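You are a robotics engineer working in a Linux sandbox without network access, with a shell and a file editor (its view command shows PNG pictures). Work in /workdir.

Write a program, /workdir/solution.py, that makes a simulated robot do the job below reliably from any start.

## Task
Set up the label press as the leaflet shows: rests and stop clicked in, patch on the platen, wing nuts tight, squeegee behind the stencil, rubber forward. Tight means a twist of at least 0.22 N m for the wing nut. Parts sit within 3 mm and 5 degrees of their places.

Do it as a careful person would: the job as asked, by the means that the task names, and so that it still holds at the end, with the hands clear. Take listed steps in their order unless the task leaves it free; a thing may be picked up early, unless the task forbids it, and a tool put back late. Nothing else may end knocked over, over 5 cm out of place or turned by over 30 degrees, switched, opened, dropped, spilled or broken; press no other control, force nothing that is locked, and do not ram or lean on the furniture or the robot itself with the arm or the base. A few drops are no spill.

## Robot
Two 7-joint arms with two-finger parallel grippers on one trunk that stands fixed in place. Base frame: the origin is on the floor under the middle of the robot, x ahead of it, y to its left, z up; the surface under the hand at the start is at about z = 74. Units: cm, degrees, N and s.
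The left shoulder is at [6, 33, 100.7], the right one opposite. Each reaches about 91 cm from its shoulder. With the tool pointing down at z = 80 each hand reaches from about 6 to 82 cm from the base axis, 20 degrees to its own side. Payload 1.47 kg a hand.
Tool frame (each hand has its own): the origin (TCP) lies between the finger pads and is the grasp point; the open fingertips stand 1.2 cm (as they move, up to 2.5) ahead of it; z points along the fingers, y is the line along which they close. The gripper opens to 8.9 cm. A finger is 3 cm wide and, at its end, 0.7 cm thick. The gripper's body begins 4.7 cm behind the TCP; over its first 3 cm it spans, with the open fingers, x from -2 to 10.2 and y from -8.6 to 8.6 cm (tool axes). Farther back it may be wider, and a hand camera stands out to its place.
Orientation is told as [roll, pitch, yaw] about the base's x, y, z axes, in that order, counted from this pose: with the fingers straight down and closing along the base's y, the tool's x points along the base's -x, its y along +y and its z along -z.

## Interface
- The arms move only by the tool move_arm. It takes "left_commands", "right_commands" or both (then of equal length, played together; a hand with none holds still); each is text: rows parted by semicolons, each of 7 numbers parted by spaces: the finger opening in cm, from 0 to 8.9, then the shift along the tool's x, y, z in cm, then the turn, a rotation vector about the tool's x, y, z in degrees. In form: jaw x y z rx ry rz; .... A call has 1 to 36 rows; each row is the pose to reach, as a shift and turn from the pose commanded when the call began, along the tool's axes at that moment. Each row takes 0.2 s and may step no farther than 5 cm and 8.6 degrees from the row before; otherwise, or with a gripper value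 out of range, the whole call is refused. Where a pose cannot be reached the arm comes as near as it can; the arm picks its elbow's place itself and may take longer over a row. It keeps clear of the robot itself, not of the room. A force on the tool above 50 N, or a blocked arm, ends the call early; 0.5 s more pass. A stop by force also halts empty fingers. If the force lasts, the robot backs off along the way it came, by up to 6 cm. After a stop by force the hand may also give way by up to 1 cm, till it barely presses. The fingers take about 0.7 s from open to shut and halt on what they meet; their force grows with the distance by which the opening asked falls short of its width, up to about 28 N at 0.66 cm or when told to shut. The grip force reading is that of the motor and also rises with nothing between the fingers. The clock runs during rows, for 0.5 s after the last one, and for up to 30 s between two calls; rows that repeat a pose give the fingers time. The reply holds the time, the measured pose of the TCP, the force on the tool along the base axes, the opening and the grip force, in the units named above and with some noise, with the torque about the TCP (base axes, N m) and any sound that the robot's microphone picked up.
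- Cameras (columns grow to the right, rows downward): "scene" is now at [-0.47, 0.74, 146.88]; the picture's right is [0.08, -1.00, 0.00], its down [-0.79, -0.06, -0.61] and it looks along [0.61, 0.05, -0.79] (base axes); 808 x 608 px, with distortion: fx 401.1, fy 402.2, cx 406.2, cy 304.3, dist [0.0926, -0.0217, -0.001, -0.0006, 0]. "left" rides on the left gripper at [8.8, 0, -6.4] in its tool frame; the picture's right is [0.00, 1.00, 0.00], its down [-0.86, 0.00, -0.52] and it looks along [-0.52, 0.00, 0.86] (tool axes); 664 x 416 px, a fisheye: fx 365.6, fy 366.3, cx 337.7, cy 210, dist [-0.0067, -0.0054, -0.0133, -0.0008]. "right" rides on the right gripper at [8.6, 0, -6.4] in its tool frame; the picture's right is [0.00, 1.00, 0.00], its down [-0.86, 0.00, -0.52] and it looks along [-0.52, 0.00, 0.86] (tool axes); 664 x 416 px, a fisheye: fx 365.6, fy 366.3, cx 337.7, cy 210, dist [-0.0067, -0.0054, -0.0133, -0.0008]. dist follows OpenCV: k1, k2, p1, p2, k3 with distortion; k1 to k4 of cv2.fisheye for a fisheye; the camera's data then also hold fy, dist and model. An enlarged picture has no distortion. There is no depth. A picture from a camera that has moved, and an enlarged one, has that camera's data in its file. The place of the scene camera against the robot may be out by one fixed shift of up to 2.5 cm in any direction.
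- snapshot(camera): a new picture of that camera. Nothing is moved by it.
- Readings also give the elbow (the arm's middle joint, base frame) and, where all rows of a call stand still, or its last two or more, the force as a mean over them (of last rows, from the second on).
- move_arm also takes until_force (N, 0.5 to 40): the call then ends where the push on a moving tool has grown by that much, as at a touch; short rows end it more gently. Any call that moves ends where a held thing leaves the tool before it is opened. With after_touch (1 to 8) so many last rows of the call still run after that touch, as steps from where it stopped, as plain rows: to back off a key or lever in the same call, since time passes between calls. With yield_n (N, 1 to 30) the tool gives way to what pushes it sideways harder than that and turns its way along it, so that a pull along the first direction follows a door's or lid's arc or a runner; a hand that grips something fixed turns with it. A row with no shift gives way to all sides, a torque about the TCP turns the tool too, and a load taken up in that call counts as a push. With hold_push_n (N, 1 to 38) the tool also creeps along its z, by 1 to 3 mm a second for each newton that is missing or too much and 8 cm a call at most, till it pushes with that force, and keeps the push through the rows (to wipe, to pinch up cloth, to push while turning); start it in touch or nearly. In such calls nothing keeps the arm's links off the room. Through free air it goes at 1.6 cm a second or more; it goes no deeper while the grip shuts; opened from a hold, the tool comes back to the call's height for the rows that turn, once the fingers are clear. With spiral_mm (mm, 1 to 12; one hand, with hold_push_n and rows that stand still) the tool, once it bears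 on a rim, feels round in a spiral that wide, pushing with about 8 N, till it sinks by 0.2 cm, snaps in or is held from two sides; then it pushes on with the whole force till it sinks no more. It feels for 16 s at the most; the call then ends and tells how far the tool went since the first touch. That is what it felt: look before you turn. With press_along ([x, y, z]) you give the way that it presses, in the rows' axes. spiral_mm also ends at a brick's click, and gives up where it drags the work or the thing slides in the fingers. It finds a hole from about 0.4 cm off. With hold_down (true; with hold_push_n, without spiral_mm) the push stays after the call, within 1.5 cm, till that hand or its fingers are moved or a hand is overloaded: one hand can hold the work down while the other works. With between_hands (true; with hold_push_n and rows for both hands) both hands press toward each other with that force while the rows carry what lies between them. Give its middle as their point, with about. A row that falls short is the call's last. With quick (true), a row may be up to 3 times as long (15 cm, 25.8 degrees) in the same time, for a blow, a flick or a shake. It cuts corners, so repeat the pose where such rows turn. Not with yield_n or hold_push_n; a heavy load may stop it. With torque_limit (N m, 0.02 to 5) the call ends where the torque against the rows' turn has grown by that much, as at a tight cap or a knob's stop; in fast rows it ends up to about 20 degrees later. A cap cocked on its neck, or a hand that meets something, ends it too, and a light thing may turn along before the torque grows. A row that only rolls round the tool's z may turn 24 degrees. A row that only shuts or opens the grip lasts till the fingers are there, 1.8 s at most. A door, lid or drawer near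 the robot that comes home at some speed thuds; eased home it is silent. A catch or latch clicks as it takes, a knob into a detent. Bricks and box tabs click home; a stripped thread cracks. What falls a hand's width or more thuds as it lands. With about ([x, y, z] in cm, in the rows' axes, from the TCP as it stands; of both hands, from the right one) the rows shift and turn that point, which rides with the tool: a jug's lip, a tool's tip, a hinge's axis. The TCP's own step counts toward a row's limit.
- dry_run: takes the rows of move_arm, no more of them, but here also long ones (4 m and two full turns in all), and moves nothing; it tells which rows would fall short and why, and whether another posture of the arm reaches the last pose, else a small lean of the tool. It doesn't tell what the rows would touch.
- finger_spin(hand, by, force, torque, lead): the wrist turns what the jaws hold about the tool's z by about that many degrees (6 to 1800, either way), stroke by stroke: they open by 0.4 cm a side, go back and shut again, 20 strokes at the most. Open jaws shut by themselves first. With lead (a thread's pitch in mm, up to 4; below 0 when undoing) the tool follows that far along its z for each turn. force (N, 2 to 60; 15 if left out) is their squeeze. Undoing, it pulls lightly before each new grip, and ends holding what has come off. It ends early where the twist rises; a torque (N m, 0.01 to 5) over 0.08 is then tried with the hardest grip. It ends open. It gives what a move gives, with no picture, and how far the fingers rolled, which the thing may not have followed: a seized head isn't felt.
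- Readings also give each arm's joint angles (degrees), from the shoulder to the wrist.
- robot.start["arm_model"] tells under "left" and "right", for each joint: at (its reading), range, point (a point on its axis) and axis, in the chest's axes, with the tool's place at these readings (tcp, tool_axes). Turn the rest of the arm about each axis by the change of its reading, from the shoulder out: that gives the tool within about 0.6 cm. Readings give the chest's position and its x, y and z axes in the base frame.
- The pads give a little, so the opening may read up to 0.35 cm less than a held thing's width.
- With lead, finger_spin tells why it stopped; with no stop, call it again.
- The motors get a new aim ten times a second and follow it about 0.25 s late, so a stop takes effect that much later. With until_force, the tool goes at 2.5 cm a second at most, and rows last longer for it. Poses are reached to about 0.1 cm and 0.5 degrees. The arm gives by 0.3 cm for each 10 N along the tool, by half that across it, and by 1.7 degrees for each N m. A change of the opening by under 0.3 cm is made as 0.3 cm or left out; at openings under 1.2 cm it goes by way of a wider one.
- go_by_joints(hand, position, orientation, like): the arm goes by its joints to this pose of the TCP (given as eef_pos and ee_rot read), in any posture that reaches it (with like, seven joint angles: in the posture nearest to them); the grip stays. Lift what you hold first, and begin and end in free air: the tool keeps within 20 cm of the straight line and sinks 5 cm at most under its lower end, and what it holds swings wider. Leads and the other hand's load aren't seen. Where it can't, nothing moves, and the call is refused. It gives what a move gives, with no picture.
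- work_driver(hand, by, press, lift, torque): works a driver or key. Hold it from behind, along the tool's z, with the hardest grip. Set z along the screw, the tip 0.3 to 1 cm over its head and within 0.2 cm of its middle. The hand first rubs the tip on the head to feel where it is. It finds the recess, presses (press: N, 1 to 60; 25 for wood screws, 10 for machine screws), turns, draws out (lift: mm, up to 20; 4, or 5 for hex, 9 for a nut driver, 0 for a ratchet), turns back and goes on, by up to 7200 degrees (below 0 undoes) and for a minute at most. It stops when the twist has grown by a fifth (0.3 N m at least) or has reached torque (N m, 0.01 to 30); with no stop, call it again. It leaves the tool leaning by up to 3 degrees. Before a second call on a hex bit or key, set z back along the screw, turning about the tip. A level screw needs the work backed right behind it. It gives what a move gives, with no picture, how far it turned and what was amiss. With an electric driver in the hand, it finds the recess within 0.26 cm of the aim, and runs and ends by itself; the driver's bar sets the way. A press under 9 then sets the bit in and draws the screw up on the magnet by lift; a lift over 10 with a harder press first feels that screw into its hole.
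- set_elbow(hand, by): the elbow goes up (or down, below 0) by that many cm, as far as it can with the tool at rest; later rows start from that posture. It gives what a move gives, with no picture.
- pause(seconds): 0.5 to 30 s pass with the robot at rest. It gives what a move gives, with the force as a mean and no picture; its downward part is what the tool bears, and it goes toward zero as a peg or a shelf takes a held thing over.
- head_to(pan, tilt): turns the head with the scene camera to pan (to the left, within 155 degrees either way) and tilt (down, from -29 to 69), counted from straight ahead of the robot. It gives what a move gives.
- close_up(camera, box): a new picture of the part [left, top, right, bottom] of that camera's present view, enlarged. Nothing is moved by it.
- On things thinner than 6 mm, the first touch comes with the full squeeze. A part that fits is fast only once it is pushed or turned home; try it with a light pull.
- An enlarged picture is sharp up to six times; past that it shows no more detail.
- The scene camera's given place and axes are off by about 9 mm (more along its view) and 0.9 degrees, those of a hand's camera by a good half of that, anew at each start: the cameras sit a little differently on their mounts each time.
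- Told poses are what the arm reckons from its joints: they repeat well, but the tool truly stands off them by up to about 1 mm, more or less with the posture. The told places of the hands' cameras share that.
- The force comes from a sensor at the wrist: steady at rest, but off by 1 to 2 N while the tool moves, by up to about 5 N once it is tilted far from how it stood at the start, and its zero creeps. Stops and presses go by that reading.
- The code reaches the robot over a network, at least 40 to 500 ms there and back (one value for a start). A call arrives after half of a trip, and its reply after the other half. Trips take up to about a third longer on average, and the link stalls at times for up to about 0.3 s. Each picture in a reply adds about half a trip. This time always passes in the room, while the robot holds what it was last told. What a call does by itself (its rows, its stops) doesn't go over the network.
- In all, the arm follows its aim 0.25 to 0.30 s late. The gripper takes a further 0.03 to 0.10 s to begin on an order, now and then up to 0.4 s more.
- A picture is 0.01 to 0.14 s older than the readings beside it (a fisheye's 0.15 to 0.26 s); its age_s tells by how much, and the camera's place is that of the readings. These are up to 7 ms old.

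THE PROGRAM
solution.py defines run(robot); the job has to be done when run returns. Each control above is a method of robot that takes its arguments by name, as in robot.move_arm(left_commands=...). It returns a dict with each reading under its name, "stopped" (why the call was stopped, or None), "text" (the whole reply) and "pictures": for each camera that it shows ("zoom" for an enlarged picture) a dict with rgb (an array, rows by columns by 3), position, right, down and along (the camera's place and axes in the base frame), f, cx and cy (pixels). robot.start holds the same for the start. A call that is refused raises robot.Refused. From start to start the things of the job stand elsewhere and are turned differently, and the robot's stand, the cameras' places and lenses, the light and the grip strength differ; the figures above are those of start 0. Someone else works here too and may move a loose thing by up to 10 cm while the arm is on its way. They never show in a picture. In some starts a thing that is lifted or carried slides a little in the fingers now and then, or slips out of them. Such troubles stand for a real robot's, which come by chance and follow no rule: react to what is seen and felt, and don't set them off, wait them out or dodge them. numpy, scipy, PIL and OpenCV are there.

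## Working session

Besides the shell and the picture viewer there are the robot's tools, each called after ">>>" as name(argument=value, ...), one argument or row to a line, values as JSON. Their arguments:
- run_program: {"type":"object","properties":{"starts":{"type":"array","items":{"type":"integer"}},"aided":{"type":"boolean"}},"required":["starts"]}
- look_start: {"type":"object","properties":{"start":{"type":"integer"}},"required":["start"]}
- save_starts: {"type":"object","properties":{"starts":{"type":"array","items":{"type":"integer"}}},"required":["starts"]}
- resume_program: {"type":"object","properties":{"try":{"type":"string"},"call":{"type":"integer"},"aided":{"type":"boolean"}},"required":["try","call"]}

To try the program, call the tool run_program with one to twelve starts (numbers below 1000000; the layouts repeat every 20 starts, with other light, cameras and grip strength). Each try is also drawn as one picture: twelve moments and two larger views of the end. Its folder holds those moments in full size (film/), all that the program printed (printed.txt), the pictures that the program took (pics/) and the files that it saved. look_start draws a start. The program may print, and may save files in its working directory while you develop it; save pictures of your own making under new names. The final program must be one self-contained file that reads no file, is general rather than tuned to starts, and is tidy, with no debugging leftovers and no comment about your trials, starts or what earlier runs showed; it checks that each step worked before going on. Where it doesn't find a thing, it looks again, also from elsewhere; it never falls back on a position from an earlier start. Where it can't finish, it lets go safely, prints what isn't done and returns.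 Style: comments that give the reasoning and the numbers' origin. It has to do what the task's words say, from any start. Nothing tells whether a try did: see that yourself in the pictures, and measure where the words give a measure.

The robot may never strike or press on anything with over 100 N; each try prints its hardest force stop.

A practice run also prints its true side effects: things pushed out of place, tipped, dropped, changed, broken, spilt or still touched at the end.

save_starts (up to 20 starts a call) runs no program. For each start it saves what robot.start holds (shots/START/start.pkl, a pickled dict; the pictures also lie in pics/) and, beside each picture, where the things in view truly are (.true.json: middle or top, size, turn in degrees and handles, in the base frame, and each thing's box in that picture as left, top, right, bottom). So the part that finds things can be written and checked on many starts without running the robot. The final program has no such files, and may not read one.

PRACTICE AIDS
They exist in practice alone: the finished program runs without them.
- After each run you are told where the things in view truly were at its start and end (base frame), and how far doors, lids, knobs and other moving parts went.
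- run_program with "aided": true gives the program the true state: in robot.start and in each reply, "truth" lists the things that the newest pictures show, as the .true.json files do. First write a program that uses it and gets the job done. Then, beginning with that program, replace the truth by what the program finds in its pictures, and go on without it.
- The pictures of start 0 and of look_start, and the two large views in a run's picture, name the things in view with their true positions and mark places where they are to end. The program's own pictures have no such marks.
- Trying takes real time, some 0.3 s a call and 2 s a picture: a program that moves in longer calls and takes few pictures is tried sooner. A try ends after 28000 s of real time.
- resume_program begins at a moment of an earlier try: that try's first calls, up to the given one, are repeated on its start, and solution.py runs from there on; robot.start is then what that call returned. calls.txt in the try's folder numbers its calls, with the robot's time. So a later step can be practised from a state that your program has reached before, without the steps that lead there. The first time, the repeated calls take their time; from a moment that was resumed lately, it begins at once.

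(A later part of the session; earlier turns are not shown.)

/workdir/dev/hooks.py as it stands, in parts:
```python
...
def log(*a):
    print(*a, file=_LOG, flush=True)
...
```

>>> run_program(
  starts=[15,18],
  aided=true,
)

```text
start 15: the program ran to its end; ended at 558 s after 372 calls; force stops 1, the hardest at 50 N; side effects: lp patch is still touched; picture: runs/011_start15/film.png
truly, at the start (base frame, cm): white platen middle [41.4, 36.3, 75.1], turned -106.0 degrees; black patch middle [35.4, -33.4, 75.8], turned -110.0 degrees; orange spacer middle [67.2, -26.8, 74.4], turned -108.0 degrees; orange spacer middle [26.4, -4.6, 74.4], turned -45.0 degrees; violet label screen middle [60.0, 41.3, 74.9], turned -178.0 degrees; clamp bar middle [24.6, 13.0, 74.5], turned -98.0 degrees; label squeegee middle [28.4, -19.1, 74.8], turned 74.0 degrees; red screen rest middle [53.8, -14.1, 76.6], turned -89.0 degrees; red screen rest middle [53.9, -19.1, 76.6], turned -89.0 degrees; yellow side stop middle [54.0, -24.1, 77.4], turned -89.0 degrees; wing nut middle [37.7, -16.6, 75.1], turned -64.0 degrees; wing nut middle [46.3, -24.5, 75.1], turned -105.0 degrees; blue hinge plate middle [54.1, 5.0, 79.3], turned to 70.0 degrees (shut 0.0, open 70.0); stop holder middle [53.9, -19.1, 75.0], turned -89.0 degrees; patch rest middle [35.4, -33.4, 74.8], turned -110.0 degrees; press leaflet middle [72.9, 1.3, 87.3], turned -82.0 degrees
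truly, at the end (base frame, cm): white platen middle [39.6, 5.0, 76.9], turned 90.0 degrees; black patch middle [36.9, -33.8, 75.8], turned -110.0 degrees; orange spacer middle [67.2, -26.8, 74.4], turned -108.0 degrees; orange spacer middle [26.4, -4.6, 74.4], turned -45.0 degrees; violet label screen middle [60.0, 41.3, 74.9], turned -178.0 degrees; clamp bar middle [24.6, 13.0, 74.5], turned -98.0 degrees; label squeegee middle [28.4, -19.1, 74.8], turned 74.0 degrees; red screen rest middle [31.6, 12.0, 76.7], turned -98.0 degrees; red screen rest middle [32.2, -3.9, 76.7], turned -38.0 degrees; yellow side stop middle [45.0, -5.9, 77.3], turned -89.0 degrees; wing nut middle [37.7, -16.6, 75.1], turned -64.0 degrees; wing nut middle [46.3, -24.5, 75.1], turned -105.0 degrees; patch rest middle [35.5, -33.4, 74.8], turned -110.0 degrees; stop holder middle [53.7, -19.1, 75.0], turned -89.0 degrees; blue hinge plate middle [52.5, 5.0, 77.5], turned to -0.0 degrees (shut 0.0, open 70.0)
truly, parts that move: blue hinge plate turns from 0 (shut) to 70 (open) degrees: 70 at the start, 0 to 70 on the way, -0 at the end
arm, direct.grasp)
    ~~~~^^^^^^^^^^^^^^^^^^^^^^^^^^^^^^^^^^^^^^^^
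  File "solution.py", line 1410, in g
    r=f(*a, **k)
  File "solution.py", line 1239, in pick
    raise Trouble(f"the fingers shut to {arm.gap} cm on the {thing.name}")
<run_path>.Trouble: the fingers shut to 1.45 cm on the patch

start 18: the program ran to its end; ended at 964 s after 576 calls; force stops 0; side effects: none; picture: runs/011_start18/film.png
truly, at the start (base frame, cm): white platen middle [33.1, 35.7, 75.1], turned -100.0 degrees; black patch middle [45.1, -35.3, 75.8], turned -71.0 degrees; orange spacer middle [62.4, -15.0, 74.4], turned 163.0 degrees; orange spacer middle [65.9, -32.5, 74.4], turned 121.0 degrees; violet label screen middle [53.6, 39.6, 74.9], turned 117.0 degrees; clamp bar middle [26.5, 15.8, 74.5], turned 74.0 degrees; label squeegee middle [33.1, -28.2, 74.8], turned 149.0 degrees; red screen rest middle [51.6, -14.5, 76.6], turned -71.0 degrees; red screen rest middle [53.2, -19.3, 76.6], turned -71.0 degrees; yellow side stop middle [54.8, -24.0, 77.4], turned -71.0 degrees; wing nut middle [38.9, -16.3, 75.1], turned -108.0 degrees; wing nut middle [46.0, -26.0, 75.1], turned -103.0 degrees; blue hinge plate middle [54.1, 5.0, 79.3], turned to 70.0 degrees (shut 0.0, open 70.0); patch rest middle [45.1, -35.3, 74.8], turned -71.0 degrees; stop holder middle [53.2, -19.3, 75.0], turned -71.0 degrees
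truly, at the end (base frame, cm): white platen middle [39.5, 4.9, 76.9], turned 90.0 degrees; black patch middle [39.5, 5.0, 77.8], turned 90.0 degrees; orange spacer middle [50.6, -0.6, 77.9], turned 168.0 degrees; orange spacer middle [50.7, 10.5, 77.9], turned 143.0 degrees; violet label screen middle [42.7, 5.0, 79.2], turned -90.0 degrees; clamp bar middle [50.6, 5.0, 80.6], turned 90.0 degrees; label squeegee middle [35.4, -22.1, 74.8], turned 142.0 degrees; red screen rest middle [33.8, 12.0, 76.4], turned -35.0 degrees; red screen rest middle [33.8, -2.0, 76.4], turned -9.0 degrees; yellow side stop middle [45.0, -6.0, 77.2], turned -32.0 degrees; wing nut middle [38.9, -16.3, 75.1], turned -108.0 degrees; wing nut middle [46.0, -26.0, 75.1], turned -103.0 degrees; patch rest middle [45.1, -35.3, 74.8], turned -71.0 degrees; stop holder middle [53.2, -19.3, 75.0], turned -72.0 degrees; blue hinge plate middle [52.5, 5.0, 77.5], turned to -0.0 degrees (shut 0.0, open 70.0)
truly, parts that move: blue hinge plate turns from 0 (shut) to 70 (open) degrees: 70 at the start, -0 to 70 on the way, -0 at the end
m, direct.grasp)
    ~~~~^^^^^^^^^^^^^^^^^^^^^^^^^^^^^^^^^^^^^^^^
  File "solution.py", line 1410, in g
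    r=f(*a, **k)
  File "solution.py", line 1239, in pick
    raise Trouble(f"the fingers shut to {arm.gap} cm on the {thing.name}")
<run_path>.Trouble: the fingers shut to 0.0 cm on the squeegee
```

```bash
cd /workdir; cat > dev/lg.sh <<'E'
#!/bin/bash
# compact log view: lg.sh run_dir from to
sed -n "${2:-1},${3:-\$}p" /workdir/runs/$1/log.txt | sed -e 's/np.float64//g' -e "s/'//g" -e 's/  */ /g' -e 's/\[ /[/g' -e 's/, / /g' -e 's/until_force/uf/' -e 's/ *$//' -e 's/-0\.0 /0 /g' -e 's/\b0\.0\b/0/g'
E
chmod +x dev/lg.sh; wc -l runs/011_start1*/log.txt; dev/lg.sh 011_start15 1 175 | cut -c1-210
```

```text
   421 runs/011_start15/log.txt
   663 runs/011_start18/log.txt
  1084 total
 #1 3s move l 10 jaw [8.900] [27.93 42. 99.91] [-0.1 0.2 47.2] F [-0.3 -0.1 -0.2] M [0 -0.04 0.01] gap 8.88 q357 [-22. -18. -135.] {"left joints allow a turn about the tools z of": [110.0 -360.0]}
 #2 4s go_b l 1 jaw [] [27.92 41.98 99.93] [0.2 0.2 47.0] F [-0.2 0.2 0] M [-0.04 -0.03 0] gap 8.88 q357 [-2. -2. -153.]
 #3 5s move l 1 jaw [8.900] [28. 41.97 100.01] [-0.2 -0.1 47.5] F [-0.3 0.1 -0.2] M [-0.02 -0.04 -0.01] gap 8.88 q357 [-2. -2. -153.] {"left joints allow a turn about the tools z of": [110.0 -360.0]}
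 #4 7s move r 6 jaw [8.900] [40. -6.01 105.99] [0 -0.1 -11.5] F [-0.2 0 0.4] M [-0.01 -0.05 0] gap 8.88 q357 [-42. -8. -123.] {"right joints allow a turn about the tools z of": [300.0 -100.0]}
 #5 8s go_b r 1 jaw [] [39.96 -5.99 105.98] [-0.1 -0.3 -11.5] F [0.1 0.3 0.4] M [-0.04 0.02 0.01] gap 8.88 q357 [1. -0. -130.]
 #6 9s move r 1 jaw [8.900] [40.03 -5.99 106.03] [-0.2 0.2 -11.5] F [0.2 0.3 0.2] M [-0.05 0.03 0] gap 8.88 q357 [0. 0. -130.] {"right joints allow a turn about the tools z of": [310.0 -40.0]}
 #8 picture r
 #9 13s move r 9 jaw [8.900] [39.95 -32.08 105.84] [0.3 0 -13.4] F [0 0.4 0.3] M [-0.05 0 0] gap 8.88 q357 [-18. -8. -156.] {"right joints allow a turn about the tools z of": [360.0 -90.0]}
 #10 14s go_b r 1 jaw [] [39.98 -32.09 105.82] [0.4 0.1 -13.4] F [-0.1 0 0] M [0 -0.03 0] gap 8.88 q357 [1. 1. -166.]
 #11 15s move r 1 jaw [8.900] [39.98 -31.98 106.04] [-0.2 -0.1 -13.4] F [-0.1 0.1 0.1] M [-0.01 -0.01 -0.01] gap 8.88 q357 [1. 0. -165.] {"right joints allow a turn about the tools z of": [360.0 -10.0]}
 #13 picture r
 #14 19s move r 6 jaw [8.900] [57.97 -27.95 106.08] [-0.1 -0.2 -9.5] F [0.1 0.1 0.4] M [-0.01 0.01 -0.01] gap 8.88 q357 [3. -1. -164.] {"right joints allow a turn about the tools z of": [340.0 -10.0]}
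 #15 21s move r 1 jaw [8.900] [58.02 -28.02 105.82] [0 0.2 -9.5] F [-0.2 -0.2 0.4] M [0.03 -0.02 0] gap 8.88 q357 [2. -0. -165.] {"right joints allow a turn about the tools z of": [340.0 -10.0]}
 #17 picture r
 #18 26s move r 11 jaw [8.900] [28.07 -42.06 100.13] [0.2 0.2 -46.9] F [0.2 0.2 0.1] M [-0.03 0.04 -0.01] gap 8.88 q357 [-7. -5. -150.] {"right joints allow a turn about the tools z of": [360.0 -110.0]}
 #19 27s move r 1 jaw [8.900] [27.98 -41.97 100.02] [-0.2 -0.2 -47.4] F [-0.2 0.1 0.3] M [-0.02 -0.03 0] gap 8.88 q357 [-6. -5. -149.] {"right joints allow a turn about the tools z of": [360.0 -110.0]}
 #20 30s move l 14 jaw [8.900] [40.02 6. 106.06] [-0.2 0.1 11.6] F [0 0 -0.1] M [-0.02 -0.01 0] gap 8.88 q357 [30. 5. -134.] {"left joints allow a turn about the tools z of": [40.0 -360.0]}
 #21 32s go_b l 1 jaw [] [40.06 6.05 106.04] [-0.1 -0.1 11.5] F [-0.2 0.2 0] M [-0.03 -0.04 0] gap 8.88 q357 [1. 0. -130.]
 #22 32s move l 1 jaw [8.900] [39.94 5.95 105.98] [0 0.3 11.5] F [-0.2 -0.1 0.1] M [0.01 -0.03 0] gap 8.88 q357 [1. 0. -130.] {"left joints allow a turn about the tools z of": [40.0 -310.0]}
 #24 picture l
 #25 36s move l 9 jaw [8.900] [39.88 32. 106. ] [-0.1 -0.2 13.2] F [-0.2 0.1 -0.1] M [-0.01 -0.04 0] gap 8.88 q357 [-17. -8. -157.] {"left joints allow a turn about the tools z of": [90.0 -360.0]}
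 #26 37s go_b l 1 jaw [] [39.83 31.95 106. ] [0.1 -0.2 13.2] F [-0.4 0.1 -0.1] M [-0.02 -0.07 -0.01] gap 8.88 q357 [-1. -1. -164.]
 #27 38s move l 1 jaw [8.900] [40.05 32.07 106.02] [0.1 -0.1 13.2] F [-0.4 -0.1 0] M [0.01 -0.06 0] gap 8.88 q357 [-2. -1. -164.] {"left joints allow a turn about the tools z of": [90.0 -360.0]}
 #29 picture l
 #30 42s move l 6 jaw [8.900] [57.98 28.07 106.07] [-0.3 0.2 9.7] F [-0.2 0 0] M [0 -0.03 0] gap 8.88 q357 [-1. 0. -165.] {"left joints allow a turn about the tools z of": [10.0 -340.0]}
 #31 44s move l 1 jaw [8.900] [58.07 27.9 105.8 ] [0.1 -0.2 9.2] F [-0.3 -0.1 0] M [0 -0.06 -0.01] gap 8.88 q357 [-1. -0. -165.] {"left joints allow a turn about the tools z of": [10.0 -340.0]}
 #33 picture l
 #34 51s move l 10 jaw [8.900] [-16.96 0.95 19.02] [0 8.0 -14.0] F [0.2 0.1 0.1] M [0 0.03 0] gap 8.88 q357 [16. 4. -157.] {"left joints allow a turn about the tools z of": [10.0 -330.0]}
 #35 52s go_b l 1 jaw [] [-16.94 0.97 19.05] [0.1 8.1 -14.1] F [-0.1 -0.2 0.1] M [0.02 -0.01 -0.01] gap 8.88 q357 [16. 4. -157.]
 #36 53s move l 1 jaw [8.900] [-16.95 0.85 19.05] [0.1 8.1 -14.1] F [-0.1 -0.1 0] M [0.01 -0.01 0] gap 8.88 q357 [16. 4. -157.] {"left joints allow a turn about the tools z of": [10.0 -330.0]}
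 #38 picture l
 #39 58s move l 15 jaw [8.900] [-14.75 -2.9 19.09] [-0.1 8.1 76.0] F [-0.3 0 0.1] M [-0.02 -0.03 0.01] gap 8.88 q357 [18. 10. -70.] {"left joints allow a turn about the tools z of": [100.0 -240.0]}
 #40 60s go_b l 1 jaw [] [-14.78 -2.9 19.1 ] [-0.2 8.1 75.8] F [-0.2 -0.1 0.2] M [-0.01 -0.02 0] gap 8.88 q357 [18. 10. -70.]
 #41 60s move l 1 jaw [8.900] [-14.78 -2.9 19.1 ] [-0.2 8.1 75.8] F [-0.2 -0.1 0] M [0 -0.02 0] gap 8.88 q357 [18. 10. -70.] {"left joints allow a turn about the tools z of": [100.0 -240.0]}
 #43 picture l
 #44 65s move l 15 jaw [8.900] [-11.16 -0.84 19.04] [-0.2 7.7 166.0] F [-0.6 -0.1 -0.2] M [0.01 -0.09 0] gap 8.88 q357 [19. -4. 28.] {"left joints allow a turn about the tools z of": [200.0 -140.0]}
 #45 66s go_b l 1 jaw [] [-11.14 -0.81 19.07] [-0.1 7.7 165.9] F [-0.6 -0.2 -0.1] M [0.02 -0.09 0.01] gap 8.88 q357 [19. -4. 27.]
 #46 67s move l 1 jaw [8.900] [-11.14 -0.81 19.07] [-0.1 7.7 165.9] F [-0.5 -0.2 -0.1] M [0.01 -0.07 0.01] gap 8.88 q357 [19. -4. 27.] {"left joints allow a turn about the tools z of": [200.0 -140.0]}
 #48 picture l
 #49 72s move l 15 jaw [8.900] [-13.2 2.84 19.05] [0.3 8.1 -104.2] F [-0.2 -0.1 -0.3] M [0.01 -0.05 -0.01] gap 8.88 q357 [21. -8. 119.] {"left joints allow a turn about the tools z of": [290.0 -50.0]}
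 #50 74s go_b l 1 jaw [] [-13.2 2.83 19.04] [0.3 8.1 -104.3] F [-0.3 -0.1 -0.4] M [0.01 -0.06 -0.01] gap 8.88 q357 [21. -8. 119.]
 #51 74s move l 1 jaw [8.900] [-13.2 2.91 19.08] [0 7.9 -104.0] F [-0.6 -0.3 -0.4] M [0.04 -0.08 0] gap 8.88 q357 [21. -8. 119.] {"left joints allow a turn about the tools z of": [290.0 -50.0]}
 #53 picture l
 calib left [-0.17 0.47 -0.03 0.24 0.13 -0.15] [54.6 4.98 74.1 0. 0. 0.07]
 #54 82s move l 20 jaw [8.900] [-16.17 27.3 25.1 ] [-5.2 -5.8 141.1] F [-0.3 -0.1 -0.2] M [0.03 -0.05 -0.01] gap 8.88 q357 [-9. -12. -26.] {"left joints allow a turn about the tools z of": [210.0 -280.0]}
 #55 85s move l 15 jaw [8.900] [-26.63 37.01 25.85] [0.1 0.1 47.4] F [-0.4 -0.1 -0.3] M [0.01 -0.05 0] gap 8.88 q357 [-33. -29. -120.] {"left joints allow a turn about the tools z of": [110.0 -360.0]}
 #56 87s go_b l 1 jaw [] [-26.58 36.98 25.83] [0.1 0 47.2] F [-0.2 -0.2 0.1] M [0.03 -0.03 0] gap 8.88 q357 [-2. -2. -153.]
 #57 88s move l 1 jaw [8.900] [-26.57 37.1 25.96] [0 -0.1 47.2] F [-0.1 -0.3 0] M [0.03 -0.01 0] gap 8.88 q357 [-2. -2. -153.] {"left joints allow a turn about the tools z of": [110.0 -360.0]}
 #58 92s move r 18 jaw [8.900] [-16.74 -1.08 19.05] [-0.2 8.2 22.6] F [0 0.1 0.5] M [-0.01 -0.03 0] gap 8.88 q357 [23. -1. -153.] {"right joints allow a turn about the tools z of": [330.0 -20.0]}
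 #59 94s go_b r 1 jaw [] [-16.74 -1.04 19.06] [-0.1 8.3 22.6] F [0 0 0.1] M [0 -0.01 -0.01] gap 8.88 q357 [3. 3. -156.]
 #60 94s move r 1 jaw [8.900] [-16.73 -1.16 19.14] [-0.2 8.2 22.6] F [0 0.1 0.1] M [-0.02 -0.01 0] gap 8.88 q357 [3. 3. -156.] {"right joints allow a turn about the tools z of": [330.0 -20.0]}
 #62 picture r
 #63 100s move r 15 jaw [8.900] [-15.26 2.72 18.97] [0.2 8.2 -67.4] F [0 0.2 0.5] M [-0.04 -0.01 0] gap 8.88 q357 [-0. 9. -70.] {"right joints allow a turn about the tools z of": [250.0 -110.0]}
 #64 101s move r 1 jaw [8.900] [-15.13 2.75 19.1 ] [0 7.8 -67.4] F [0 0 0.4] M [-0.01 0 0] gap 8.88 q357 [-1. 9. -69.] {"right joints allow a turn about the tools z of": [250.0 -110.0]}
 #66 picture r
 #67 106s move r 15 jaw [8.900] [-11.23 1.13 19.02] [-0.1 8.0 -157.3] F [-0.2 0 -0.2] M [-0.01 -0.02 0] gap 8.88 q357 [-14. -1. 25.] {"right joints allow a turn about the tools z of": [150.0 -200.0]}
 #68 107s go_b r 1 jaw [] [-11.28 1.13 19.03] [-0.1 8.1 -157.1] F [-0.1 0.4 0] M [-0.05 -0.02 -0.01] gap 8.88 q357 [0. -4. 27.]
 #69 108s move r 1 jaw [8.900] [-11.18 1.13 19.01] [-0.1 8.0 -157.6] F [0.1 0.1 0.1] M [-0.02 0.01 0] gap 8.88 q357 [0. -4. 28.] {"right joints allow a turn about the tools z of": [150.0 -210.0]}
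 #71 picture r
 #72 113s move r 15 jaw [8.900] [-12.8 -2.81 19.13] [0.1 8.1 112.6] F [0 0.4 0.2] M [-0.05 -0.01 0] gap 8.88 q357 [-6. -7. 118.] {"right joints allow a turn about the tools z of": [60.0 -300.0]}
 #73 114s move r 1 jaw [8.900] [-12.92 -2.69 19.12] [0.1 8.1 112.7] F [-0.2 0 0.1] M [0.01 -0.04 0] gap 8.88 q357 [-6. -7. 118.] {"right joints allow a turn about the tools z of": [60.0 -300.0]}
 #75 picture r
 calib right [0.15 -0.84 -0.45 -0.83 0.5 -0.02] [54.59 4.96 73.97 0. 0. -0.07]
 plate 70.50247595387339
 finds rest [(0.71 -0.8 -19.1 2.7 up) (0.71 -0.7 -24.1 2.7 up) (0.35 -27.1 -64.5 1.0 side)] vs truth [-0.04 -0. 0.08] tilt 0
 finds stop [(0.68 -0.6 -29.1 3.5 up) (0.46 -33.0 -49.4 0.9 side) (0.43 -25.8 -57.1 0.9 side) (0.41 -8.5 -30.0 0.9 side)] vs truth [-0.06 -0.01 0.03] tilt 0
 finds platen [(0.78 -13.2 31.2 1.2 up) (0.44 -14.0 28.3 1.2 up) (0.43 -12.3 34.1 1.2 up)] vs truth [0.02 -0.13 0.03] tilt 0
 finds patch [(0.85 -19.2 -38.3 1.9 up) (0.74 -19.0 -38.6 0.3 up) (0.71 -19.1 -39.4 0.3 up) (0.7 -13.0 31.0 1.9 up)] vs truth [-0.04 0.04 0.08] tilt 0
 finds spacer [(0.77 -28.2 -9.5 0.5 up) (0.76 12.6 -31.8 0.5 up)] vs truth [0. 0.06 0.03] tilt 0
 finds screen [(0.88 5.4 36.4 1.0 up) (0.8 5.4 36.4 1.0 up)] vs truth [0.04 0.05 0.03] tilt 0
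 finds bar [(0.82 -30.0 8.0 0.6 up) (0.82 -30.0 8.0 0.6 up) (0.52 -35.3 11.3 0.6 up) (0.5 -35.2 38.0 0.6 up)] vs truth [-0.01 -0.04 0.03] tilt 0
 finds nut [(0.74 -8.3 -29.5 1.2 up) (0.74 -8.3 -29.5 1.2 up) (0.73 -16.9 -21.5 1.2 up) (0.46 -7.9 -29.7 1.0 side)] vs truth [-0.01 0. 0.08] tilt 0
 finds squeegee [(0.74 -26.2 -24.1 0.9 up)] vs truth [0. 0.03 0.03] tilt 0
 finds holder [(0.7 -0.7 -24.1 1.1 up) (0.7 -0.7 -24.1 1.1 up) (0.6 8.0 29.0 1.1 up) (0.46 -2.7 39.2 1.1 up)] vs truth [-0.07 -0. 0.03] tilt 0
 #76 141s move r 20 jaw [8.900] [-14.86 -36.18 26.77] [-0.4 -2.0 -124.7] F [-0.2 0.4 0] M [-0.05 -0.03 0] gap 8.88 q357 [-30. -16. -36.] {"right joints allow a turn about the tools z of": [230.0 -200.0]}
 #77 144s move r 12 jaw [8.900] [-26.61 -46.95 26.11] [0.1 0 -47.4] F [-0.1 0.2 0.1] M [-0.02 -0.01 0.01] gap 8.88 q357 [-38. -36. -110.] {"right joints allow a turn about the tools z of": [360.0 -110.0]}
 #78 146s go_b r 1 jaw [] [-26.61 -46.92 26.03] [0 0.1 -47.4] F [0 0.1 0.1] M [-0.02 0.01 0.01] gap 8.88 q357 [-2. -2. -153.]
 #79 147s move r 1 jaw [8.900] [-26.53 -47.03 26.17] [0.1 0.1 -47.4] F [-0.2 0 0] M [0.01 -0.02 0] gap 8.88 q357 [-2. -2. -153.] {"right joints allow a turn about the tools z of": [360.0 -110.0]}
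 #80 152s move l 18 jaw [8.900] [0.24 -0.05 15.44] [0.2 0 90.0] F [-0.7 -0.7 0.2] M [0.06 -0.08 0] gap 8.88 q357 [29. -14. -51.] {"left joints allow a turn about the tools z of": [150.0 -240.0]}
 #81 153s go_b l 1 jaw [] [0.25 -0.07 15.52] [0.3 0 90.0] F [-0.2 -0.1 -0.1] M [0 -0.03 -0.01] gap 8.88 q357 [0. 0. -60.]
 #82 154s move l 1 jaw [8.900] [0.24 -0. 15.45] [-0.2 0 90.0] F [-0.5 -0.3 -0.3] M [0.03 -0.07 -0.01] gap 8.88 q357 [0. -0. -60.] {"left joints allow a turn about the tools z of": [120.0 -270.0]}
 #83 156s move l 2 jaw [0.000] [0.21 0.01 15.41] [-0.2 0 90.0] F [-0.3 -0.2 -0.2] M [0.02 -0.05 -0.01] gap 0 q357 [0. -0. -60.] {"left joints allow a turn about the tools z of": [120.0 -270.0]}
 #84 158s move l 5 jaw [0.000] {uf: 4} [0.11 0.03 10.42] [-0.1 -0.1 90.0] F [-0.5 -0.3 -0.1] M [0.03 -0.07 0] gap 0 q357 [1. -0. -60.] {"left joints allow a turn about the tools z of": [150.0 -270.0]}
 #85 160s move l 5 jaw [0.000] {uf: 4} [-0.57 0.01 10.24] [0.2 0 90.1] F [2.5 -0.8 -0.3] M [0.04 -0.1 0] gap 0 q357 [1. -0. -60.] {"left joints allow a turn about the tools z of": [150.0 -270.0]}
 #86 162s move l 7 jaw [0.000] {uf: 25} [-1.63 0.02 9.75] [0 0.1 89.6] F [1.6 -0.2 0.2] M [0.03 -0.06 0] gap 0 q357 [1. -0. -59.] {"left joints allow a turn about the tools z of": [150.0 -270.0]}
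 #88 picture l
 plate 53.950876172660706
 #89 166s move l 7 jaw [0.000] {uf: 25} [-2.17 -0.04 9.46] [0 0.1 90.1] F [0.8 0.3 1.9] M [-0.01 -0.05 -0.01] gap 0 q357 [1. -0. -58.] {"left joints allow a turn about the tools z of": [150.0 -270.0]}
 #91 picture l
 plate 47.70837566038897
 #92 169s move l 7 jaw [0.000] {uf: 25} [-2.7 -0.04 8.92] [0 0.1 89.6] F [0.3 0.2 2.3] M [0.03 -0.06 0.01] gap 0 q357 [1. -1. -58.] {"left joints allow a turn about the tools z of": [150.0 -270.0]}
 #94 picture l
 plate 39.052828213550356
 #95 173s move l 7 jaw [0.000] {uf: 25} [-3.34 0.03 8.16] [0 0.1 90.1] F [0.3 -0.1 1.7] M [-0.02 -0.06 -0.02] gap 0 q357 [1. -1. -58.] {"left joints allow a turn about the tools z of": [150.0 -270.0]}
 #97 picture l
 plate 16.50045575870931
 #98 176s move l 7 jaw [0.000] {uf: 25} [-3.62 0.02 7.54] [0 -0.4 90.1] F [-0.5 -0.1 1.9] M [0.03 -0.07 0] gap 0 q357 [1. -1. -57.] {"left joints allow a turn about the tools z of": [150.0 -270.0]}
 #100 picture l
 plate 21.07143246151681
 #101 180s move l 7 jaw [0.000] {uf: 25} [-3.94 0.01 6.74] [0 0.1 89.6] F [1.0 -0.2 1.4] M [0.01 -0.04 0] gap 0 q357 [2. -1. -58.] {"left joints allow a turn about the tools z of": [150.0 -270.0]}
 #103 picture l
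 plate 70.24022436836817
 #104 183s move l 7 jaw [0.000] {uf: 25} [-3.95 -0.01 6. ] [0 0.1 90.1] F [-0.7 0.1 2.1] M [0.02 -0.06 0.01] gap 0 q357 [2. -1. -57.] {"left joints allow a turn about the tools z of": [150.0 -270.0]}
 #106 picture l
 plate 0.785026605557168
 #107 187s move l 7 jaw [0.000] {uf: 25} [-3.98 0. 5.99] [0 0 90.1] F [-2.9 1.4 6.0] M [0.08 0.02 0.01] gap 0 q357 [2. -1. -57.] {"left joints allow a turn about the tools z of": [150.0 -270.0]}
 #109 picture l
 plate 68.38834968549315
 #110 190s move l 8 jaw [0.000] [-4.02 0. 12.78] [-0.1 0.1 90.1] F [-0.4 -0.3 0] M [0.03 -0.06 0] gap 0 q357 [2. -1. -57.] {"left joints allow a turn about the tools z of": [120.0 -270.0]}
 #112 picture l
 plate -0.10045018123775312
 #113 196s move l 17 jaw [0.000] [-26.52 37.01 26.13] [0.1 -0.5 47.0] F [-0.6 -0.1 0] M [0.02 -0.06 -0.01] gap 0 q357 [-22. -18. -135.] {"left joints allow a turn about the tools z of": [110.0 -360.0]}
 #114 197s go_b l 1 jaw [] [-26.52 37.01 26.12] [0.1 -0.6 47.0] F [-0.3 -0.3 0] M [0.02 -0.04 0] gap 0 q357 [-2. -2. -153.]
 #115 198s move l 1 jaw [0.000] [-26.61 37.05 26.14] [0 0.1 47.0] F [-0.3 0.1 -0.1] M [-0.02 -0.03 0] gap 0 q357 [-3. -2. -153.] {"left joints allow a turn about the tools z of": [110.0 -360.0]}
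 #116 201s move r 12 jaw [8.900] [-2.22 -28.53 17.63] [-0.3 7.9 -14.3] F [0 0.4 1.1] M [-0.06 -0.02 0] gap 8.88 q357 [10. 2. -156.] {"right joints allow a turn about the tools z of": [330.0 -20.0]}
 #117 202s move r 1 jaw [8.900] [-2.29 -28.75 17.62] [0.3 8.0 -14.8] F [-0.2 0.4 0.2] M [-0.06 -0.02 0.01] gap 8.88 q357 [10. 2. -156.] {"right joints allow a turn about the tools z of": [330.0 -20.0]}
 #119 picture r
 #120 207s move r 15 jaw [8.900] [-0.21 -27.46 17.68] [0 8.0 -104.4] F [-0.1 0.2 0.4] M [-0.04 0 0] gap 8.88 q357 [6. 9. -71.] {"right joints allow a turn about the tools z of": [240.0 -100.0]}
 #121 208s move r 1 jaw [8.900] [-0.2 -27.37 17.67] [0 8.0 -104.2] F [-0.2 0.1 0.3] M [-0.02 -0.02 0] gap 8.88 q357 [6. 9. -71.] {"right joints allow a turn about the tools z of": [240.0 -100.0]}
 #123 picture r
 finds stop [(0.77 -0.7 -29.1 3.5 up)] vs truth [-0.11 -0. 0.03] tilt 0
PICK stop right cost 0 width 1.6 [-0.66 -29.07 3.46]
 #124 213s move r 10 jaw [8.900] [-0.6 -29.13 11.99] [0.1 0.2 -158.8] F [-0.3 0.1 0.3] M [-0.01 -0.04 0.01] gap 8.88 q357 [1. -0. -10.] {"right joints allow a turn about the tools z of": [190.0 -170.0]}
 #125 214s move r 1 jaw [8.900] [-0.69 -29.04 11.96] [-0.1 -0.3 -158.9] F [0.1 0.2 0] M [-0.03 0.02 0.01] gap 8.88 q357 [1. -0. -10.] {"right joints allow a turn about the tools z of": [190.0 -170.0]}
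 #127 picture r
 confirm stop [0.07 0.08 0. 0. 0. 7.97] vs truth [-0.02 0.07 0.03] tilt 0 score 0.79
 #128 217s move r 2 jaw [3.000] [-0.67 -29.05 11.97] [-0.1 -0.3 -158.9] F [0.1 0.2 0.2] M [-0.02 0.03 0.01] gap 3.0 q357 [1. -0. -10.] {"right joints allow a turn about the tools z of": [190.0 -170.0]}
 #129 218s move r 5 jaw [3.000] [-0.63 -28.94 8.99] [0.1 0 -150.3] F [-0.2 0.3 0.3] M [-0.03 -0.03 0.02] gap 3.0 q357 [2. -1. -18.] {"right joints allow a turn about the tools z of": [200.0 -190.0]}
 #130 219s move r 2 jaw [3.000] [-0.51 -29.06 8.91] [0.1 0 -150.8] F [-0.1 0.6 0.4] M [-0.09 -0.01 0.01] gap 3.0 q357 [2. -1. -18.] {"right joints allow a turn about the tools z of": [200.0 -200.0]}
 #131 220s move r 2 jaw [3.000] [-0.64 -28.93 8.98] [0.1 0 -150.8] F [0 0.3 0.4] M [-0.04 0 0] gap 3.0 q357 [2. -1. -18.] {"right joints allow a turn about the tools z of": [200.0 -200.0]}
 #132 221s move r 2 jaw [3.000] [-0.51 -29.06 8.96] [0.1 0 -150.8] F [0.1 0.3 0.1] M [-0.06 0.01 0.01] gap 3.0 q357 [2. -1. -18.] {"right joints allow a turn about the tools z of": [200.0 -190.0]}
 #133 222s move r 2 jaw [3.000] [-0.56 -29.04 8.96] [-0.2 0.1 -150.4] F [-0.3 0.4 0.1] M [-0.06 -0.03 0] gap 3.0 q357 [2. -0. -19.] {"right joints allow a turn about the tools z of": [200.0 -190.0]}
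 #134 225s move r 11 jaw [3.000] {uf: 4} [-0.6 -28.97 5.92] [-0.2 0 -151.0] F [-0.3 0.3 0.4] M [-0.04 -0.04 0.01] gap 3.0 q357 [2. -1. -18.] {"right joints allow a turn about the tools z of": [230.0 -200.0]}
 #135 226s move r 2 jaw [3.000] [-0.63 -28.98 6.02] [0.3 -0.2 -150.5] F [-0.3 0.4 0.4] M [-0.06 -0.03 0] gap 3.0 q357 [2. -1. -18.] {"right joints allow a turn about the tools z of": [230.0 -200.0]}
 #136 227s move r 2 jaw [3.000] [-0.48 -29.03 5.91] [-0.2 0.1 -150.5] F [0 0.5 0.1] M [-0.08 0.01 0.01] gap 3.0 q357 [2. -1. -19.] {"right joints allow a turn about the tools z of": [230.0 -200.0]}
 #137 228s move r 2 jaw [3.000] [-0.62 -29.03 6.02] [-0.2 0 -151.0] F [0 0.3 0.1] M [-0.04 0 0.01] gap 3.0 q357 [2. -1. -18.] {"right joints allow a turn about the tools z of": [230.0 -200.0]}
 #138 229s move r 2 jaw [3.000] [-0.6 -28.92 5.91] [0.3 -0.2 -150.5] F [-0.3 0.1 -0.2] M [-0.01 -0.03 0.01] gap 3.0 q357 [2. -1. -18.] {"right joints allow a turn about the tools z of": [230.0 -200.0]}
 #139 230s move r 2 jaw [3.000] [-0.5 -29.03 5.92] [-0.2 0.1 -150.5] F [0.1 -0.1 -0.1] M [0.01 0.01 0.01] gap 3.0 q357 [2. -1. -18.] {"right joints allow a turn about the tools z of": [230.0 -200.0]}
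 #140 232s move r 2 jaw [0.000] [-0.55 -29.02 6.03] [0 0.4 -150.5] F [0.7 0.2 2.0] M [-0.01 -0.06 0] gap 1.58 q357 [2. -1. -18.] {"right joints allow a turn about the tools z of": [230.0 -200.0]}
 #141 233s move r 5 jaw [0.000] [-0.55 -29.07 7.52] [-0.1 0.3 -150.5] F [-0.2 0.4 -0.1] M [-0.06 -0.02 0.01] gap 1.58 q357 [2. -1. -19.] {"right joints allow a turn about the tools z of": [230.0 -200.0]}
 #142 235s move r 5 jaw [0.000] [-0.54 -29.07 12. ] [-0.1 0.3 -150.5] F [0 0.2 0] M [-0.03 0.01 0] gap 1.58 q357 [2. -0. -19.] {"right joints allow a turn about the tools z of": [200.0 -160.0]}
 #144 picture r
 grip stop [-0.1 -0.14 0.14 -0.51 -1.41 -0.43] moved mid [-0.16 -0.12 0.13] 0.7547986681066019 vs truth [-0.08 0.04 0.01] tilt 0
 #145 238s move r 7 jaw [0.000] [-9.45 -11.04 13.31] [-0.6 1.3 -150.7] F [0.1 -0.1 0.1] M [0.01 0.02 0] gap 1.58 q357 [12. -2. 6.] {"right joints allow a turn about the tools z of": [170.0 -180.0]}
 #146 239s go_b r 1 jaw [] [-9.44 -11.05 13.29] [-0.6 1.3 -150.7] F [-0.3 0.4 0.2] M [-0.04 -0.01 0.01] gap 1.58 q357 [3. 0. 5.]
 #147 240s move r 2 jaw [0.000] [-9.44 -11.04 9.04] [-0.6 1.3 -150.7] F [0.1 0.3 -0.1] M [-0.03 0.02 0] gap 1.58 q357 [3. -0. 5.] {"right joints allow a turn about the tools z of": [180.0 -220.0]}
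 #149 picture r
 grip stop [-0.07 0.03 0.11 0.36 0.34 -0.5 ] moved mid [-0.06 0.02 0.11] 0.8119978705749988 vs truth [-0.09 0.05 -0.12] tilt 1
 press [-0.02 0.08 0. 0. 0. 0.07] abs [54.56 5.05 73.97]
 #150 243s move r 3 jaw [0.000] [-9.45 -10.96 7.52] [-0.2 1.1 -150.7] F [-0.1 0.2 -0.2] M [-0.03 0 0.01] gap 1.58 q357 [3. -1. 6.] {"right joints allow a turn about the tools z of": [210.0 -190.0]}
 #151 244s move r 2 jaw [0.000] [-9.38 -10.96 7.52] [-0.2 1.1 -150.7] F [-0.4 0.2 -0.1] M [-0.04 -0.05 0.01] gap 1.58 q357 [3. -1. 6.] {"right joints allow a turn about the tools z of": [210.0 -190.0]}
 #152 246s move r 11 jaw [0.000] {uf: 4} [-9.4 -10.99 6.94] [-0.2 1.0 -151.2] F [-0.6 0 0.2] M [-0.05 0 0] gap 1.58 q357 [3. -1. 6.] STOP stopped in row 7 (right hand): the force on the tool changed by as much 
 lower left 0.60
 #153 247s move r 9 jaw [0.000] {uf: 4} [-9.39 -10.98 6.95] [-0.2 1.1 -151.2] F [-0.2 0.1 0.3] M [-0.02 -0.01 0] gap 1.58 q357 [3. -1. 6.] STOP stopped in row 3 (right hand): the force on the tool changed by as
 lower left 1.01
 #154 248s move r 9 jaw [0.000] {uf: 4} [-9.4 -10.98 6.94] [-0.2 1.1 -151.2] F [-0.7 0 0.6] M [-0.05 0 0.01] gap 1.58 q357 [3. -1. 6.] STOP stopped in row 3 (right hand): the force on the tool changed by as muc
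 lower left 1.00
 #155 250s move r 9 jaw [0.000] {uf: 4} [-9.4 -10.98 6.94] [-0.2 1.1 -151.2] F [-0.3 0.2 0.3] M [-0.05 -0.02 0] gap 1.58 q357 [3. -1. 6.] STOP stopped in row 3 (right hand): the force on the tool changed by as 
 lower left 1.00
 #156 251s move r 2 jaw [3.200] [-9.42 -10.9 6.93] [-0.2 1.1 -151.2] F [-0.3 0.3 -0.2] M [-0.05 -0.03 0] gap 3.17 q357 [3. -1. 7.] {"right joints allow a turn about the tools z of": [210.0 -220.0]}
 #157 253s move r 6 jaw [3.200] [-9.4 -10.89 12.93] [-0.2 1.1 -151.2] F [-0.3 0.4 0.2] M [-0.05 -0.04 0.01] gap 3.17 q357 [3. -0. 6.] {"right joints allow a turn about the tools z of": [170.0 -180.0]}
 #158 255s move r 2 jaw [0.000] [-9.39 -10.89 12.94] [-0.2 1.1 -150.9] F [-0.1 0 0.2] M [0 -0.01 0.01] gap 0 q357 [3. -0. 6.] {"right joints allow a turn about the tools z of": [170.0 -180.0]}
 #159 256s move r 5 jaw [0.000] [-9.62 -10.93 9.73] [-0.2 1.1 -150.9] F [-0.3 0.4 0.4] M [-0.07 -0.04 0] gap 0 q357 [3. -1. 6.] {"right joints allow a turn about the tools z of": [170.0 -190.0]}
 #160 259s move r 11 jaw [0.000] {uf: 4} [-9.56 -10.94 8.32] [-0.2 1.1 -151.4] F [-0.2 0.5 0.8] M [-0.09 -0.01 0.01] gap 0 q357 [3. -1. 7.] STOP stopped in row 11 (right hand): the force on the tool changed by 
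 #161 261s move r 3 jaw [0.000] {uf: 10} [-9.55 -10.91 8.31] [-0.1 1.2 -151.4] F [-0.5 -0.2 5.3] M [-0.15 0 0] gap 0 q357 [3. -1. 7.] {"right joints allow a turn about the tools z of": [210.0 -190.0]}
 tip over final top 0.08
 #162 262s move r 3 jaw [0.000] {uf: 10} [-9.46 -10.88 8.31] [-0.1 1.3 -151.4] F [-1.9 -0.9 10.5] M [-0.12 0.04 0.01] gap 0 q357 [3. -1. 7.] {"right joints allow a turn about the tools z of": [210.0 -190.0]}
 tip over final top 0.08
 #163 263s move r 3 jaw [0.000] {uf: 10} [-9.39 -10.83 8.31] [-0.1 1.5 -151.4] F [-2.2 -1.8 15.2] M [-0.14 0.05 0] gap 0 q357 [3. -1. 7.] {"right joints allow a turn about the tools z of": [210.0 -190.0]}
 tip over final top 0.08
 #164 264s move r 3 jaw [0.000] {uf: 10} [-9.26 -10.73 8.27] [-0.1 1.7 -151.4] F [-2.6 -1.4 19.9] M [-0.18 0.08 0.01] gap 0 q357 [3. -1. 7.] {"right joints allow a turn about the tools z of": [210.0 -220.0]}
 tip over final top 0.04
 #165 266s move r 6 jaw [0.000] [-9.59 -10.89 13.07] [-0.2 1.1 -151.4] F [-0.2 0.5 0] M [-0.09 -0.03 0] gap 0 q357 [4. -1. 7.] {"right joints allow a turn about the tools z of": [170.0 -180.0]}
 #166 268s move r 2 jaw [8.900] [-9.58 -10.87 13.1 ] [-0.2 1.0 -151.4] F [-0.3 0.6 -0.1] M [-0.08 -0.04 0] gap 8.88 q357 [4. -1. 7.] {"right joints allow a turn about the tools z of": [170.0 -180.0]}
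 #168 picture r
```

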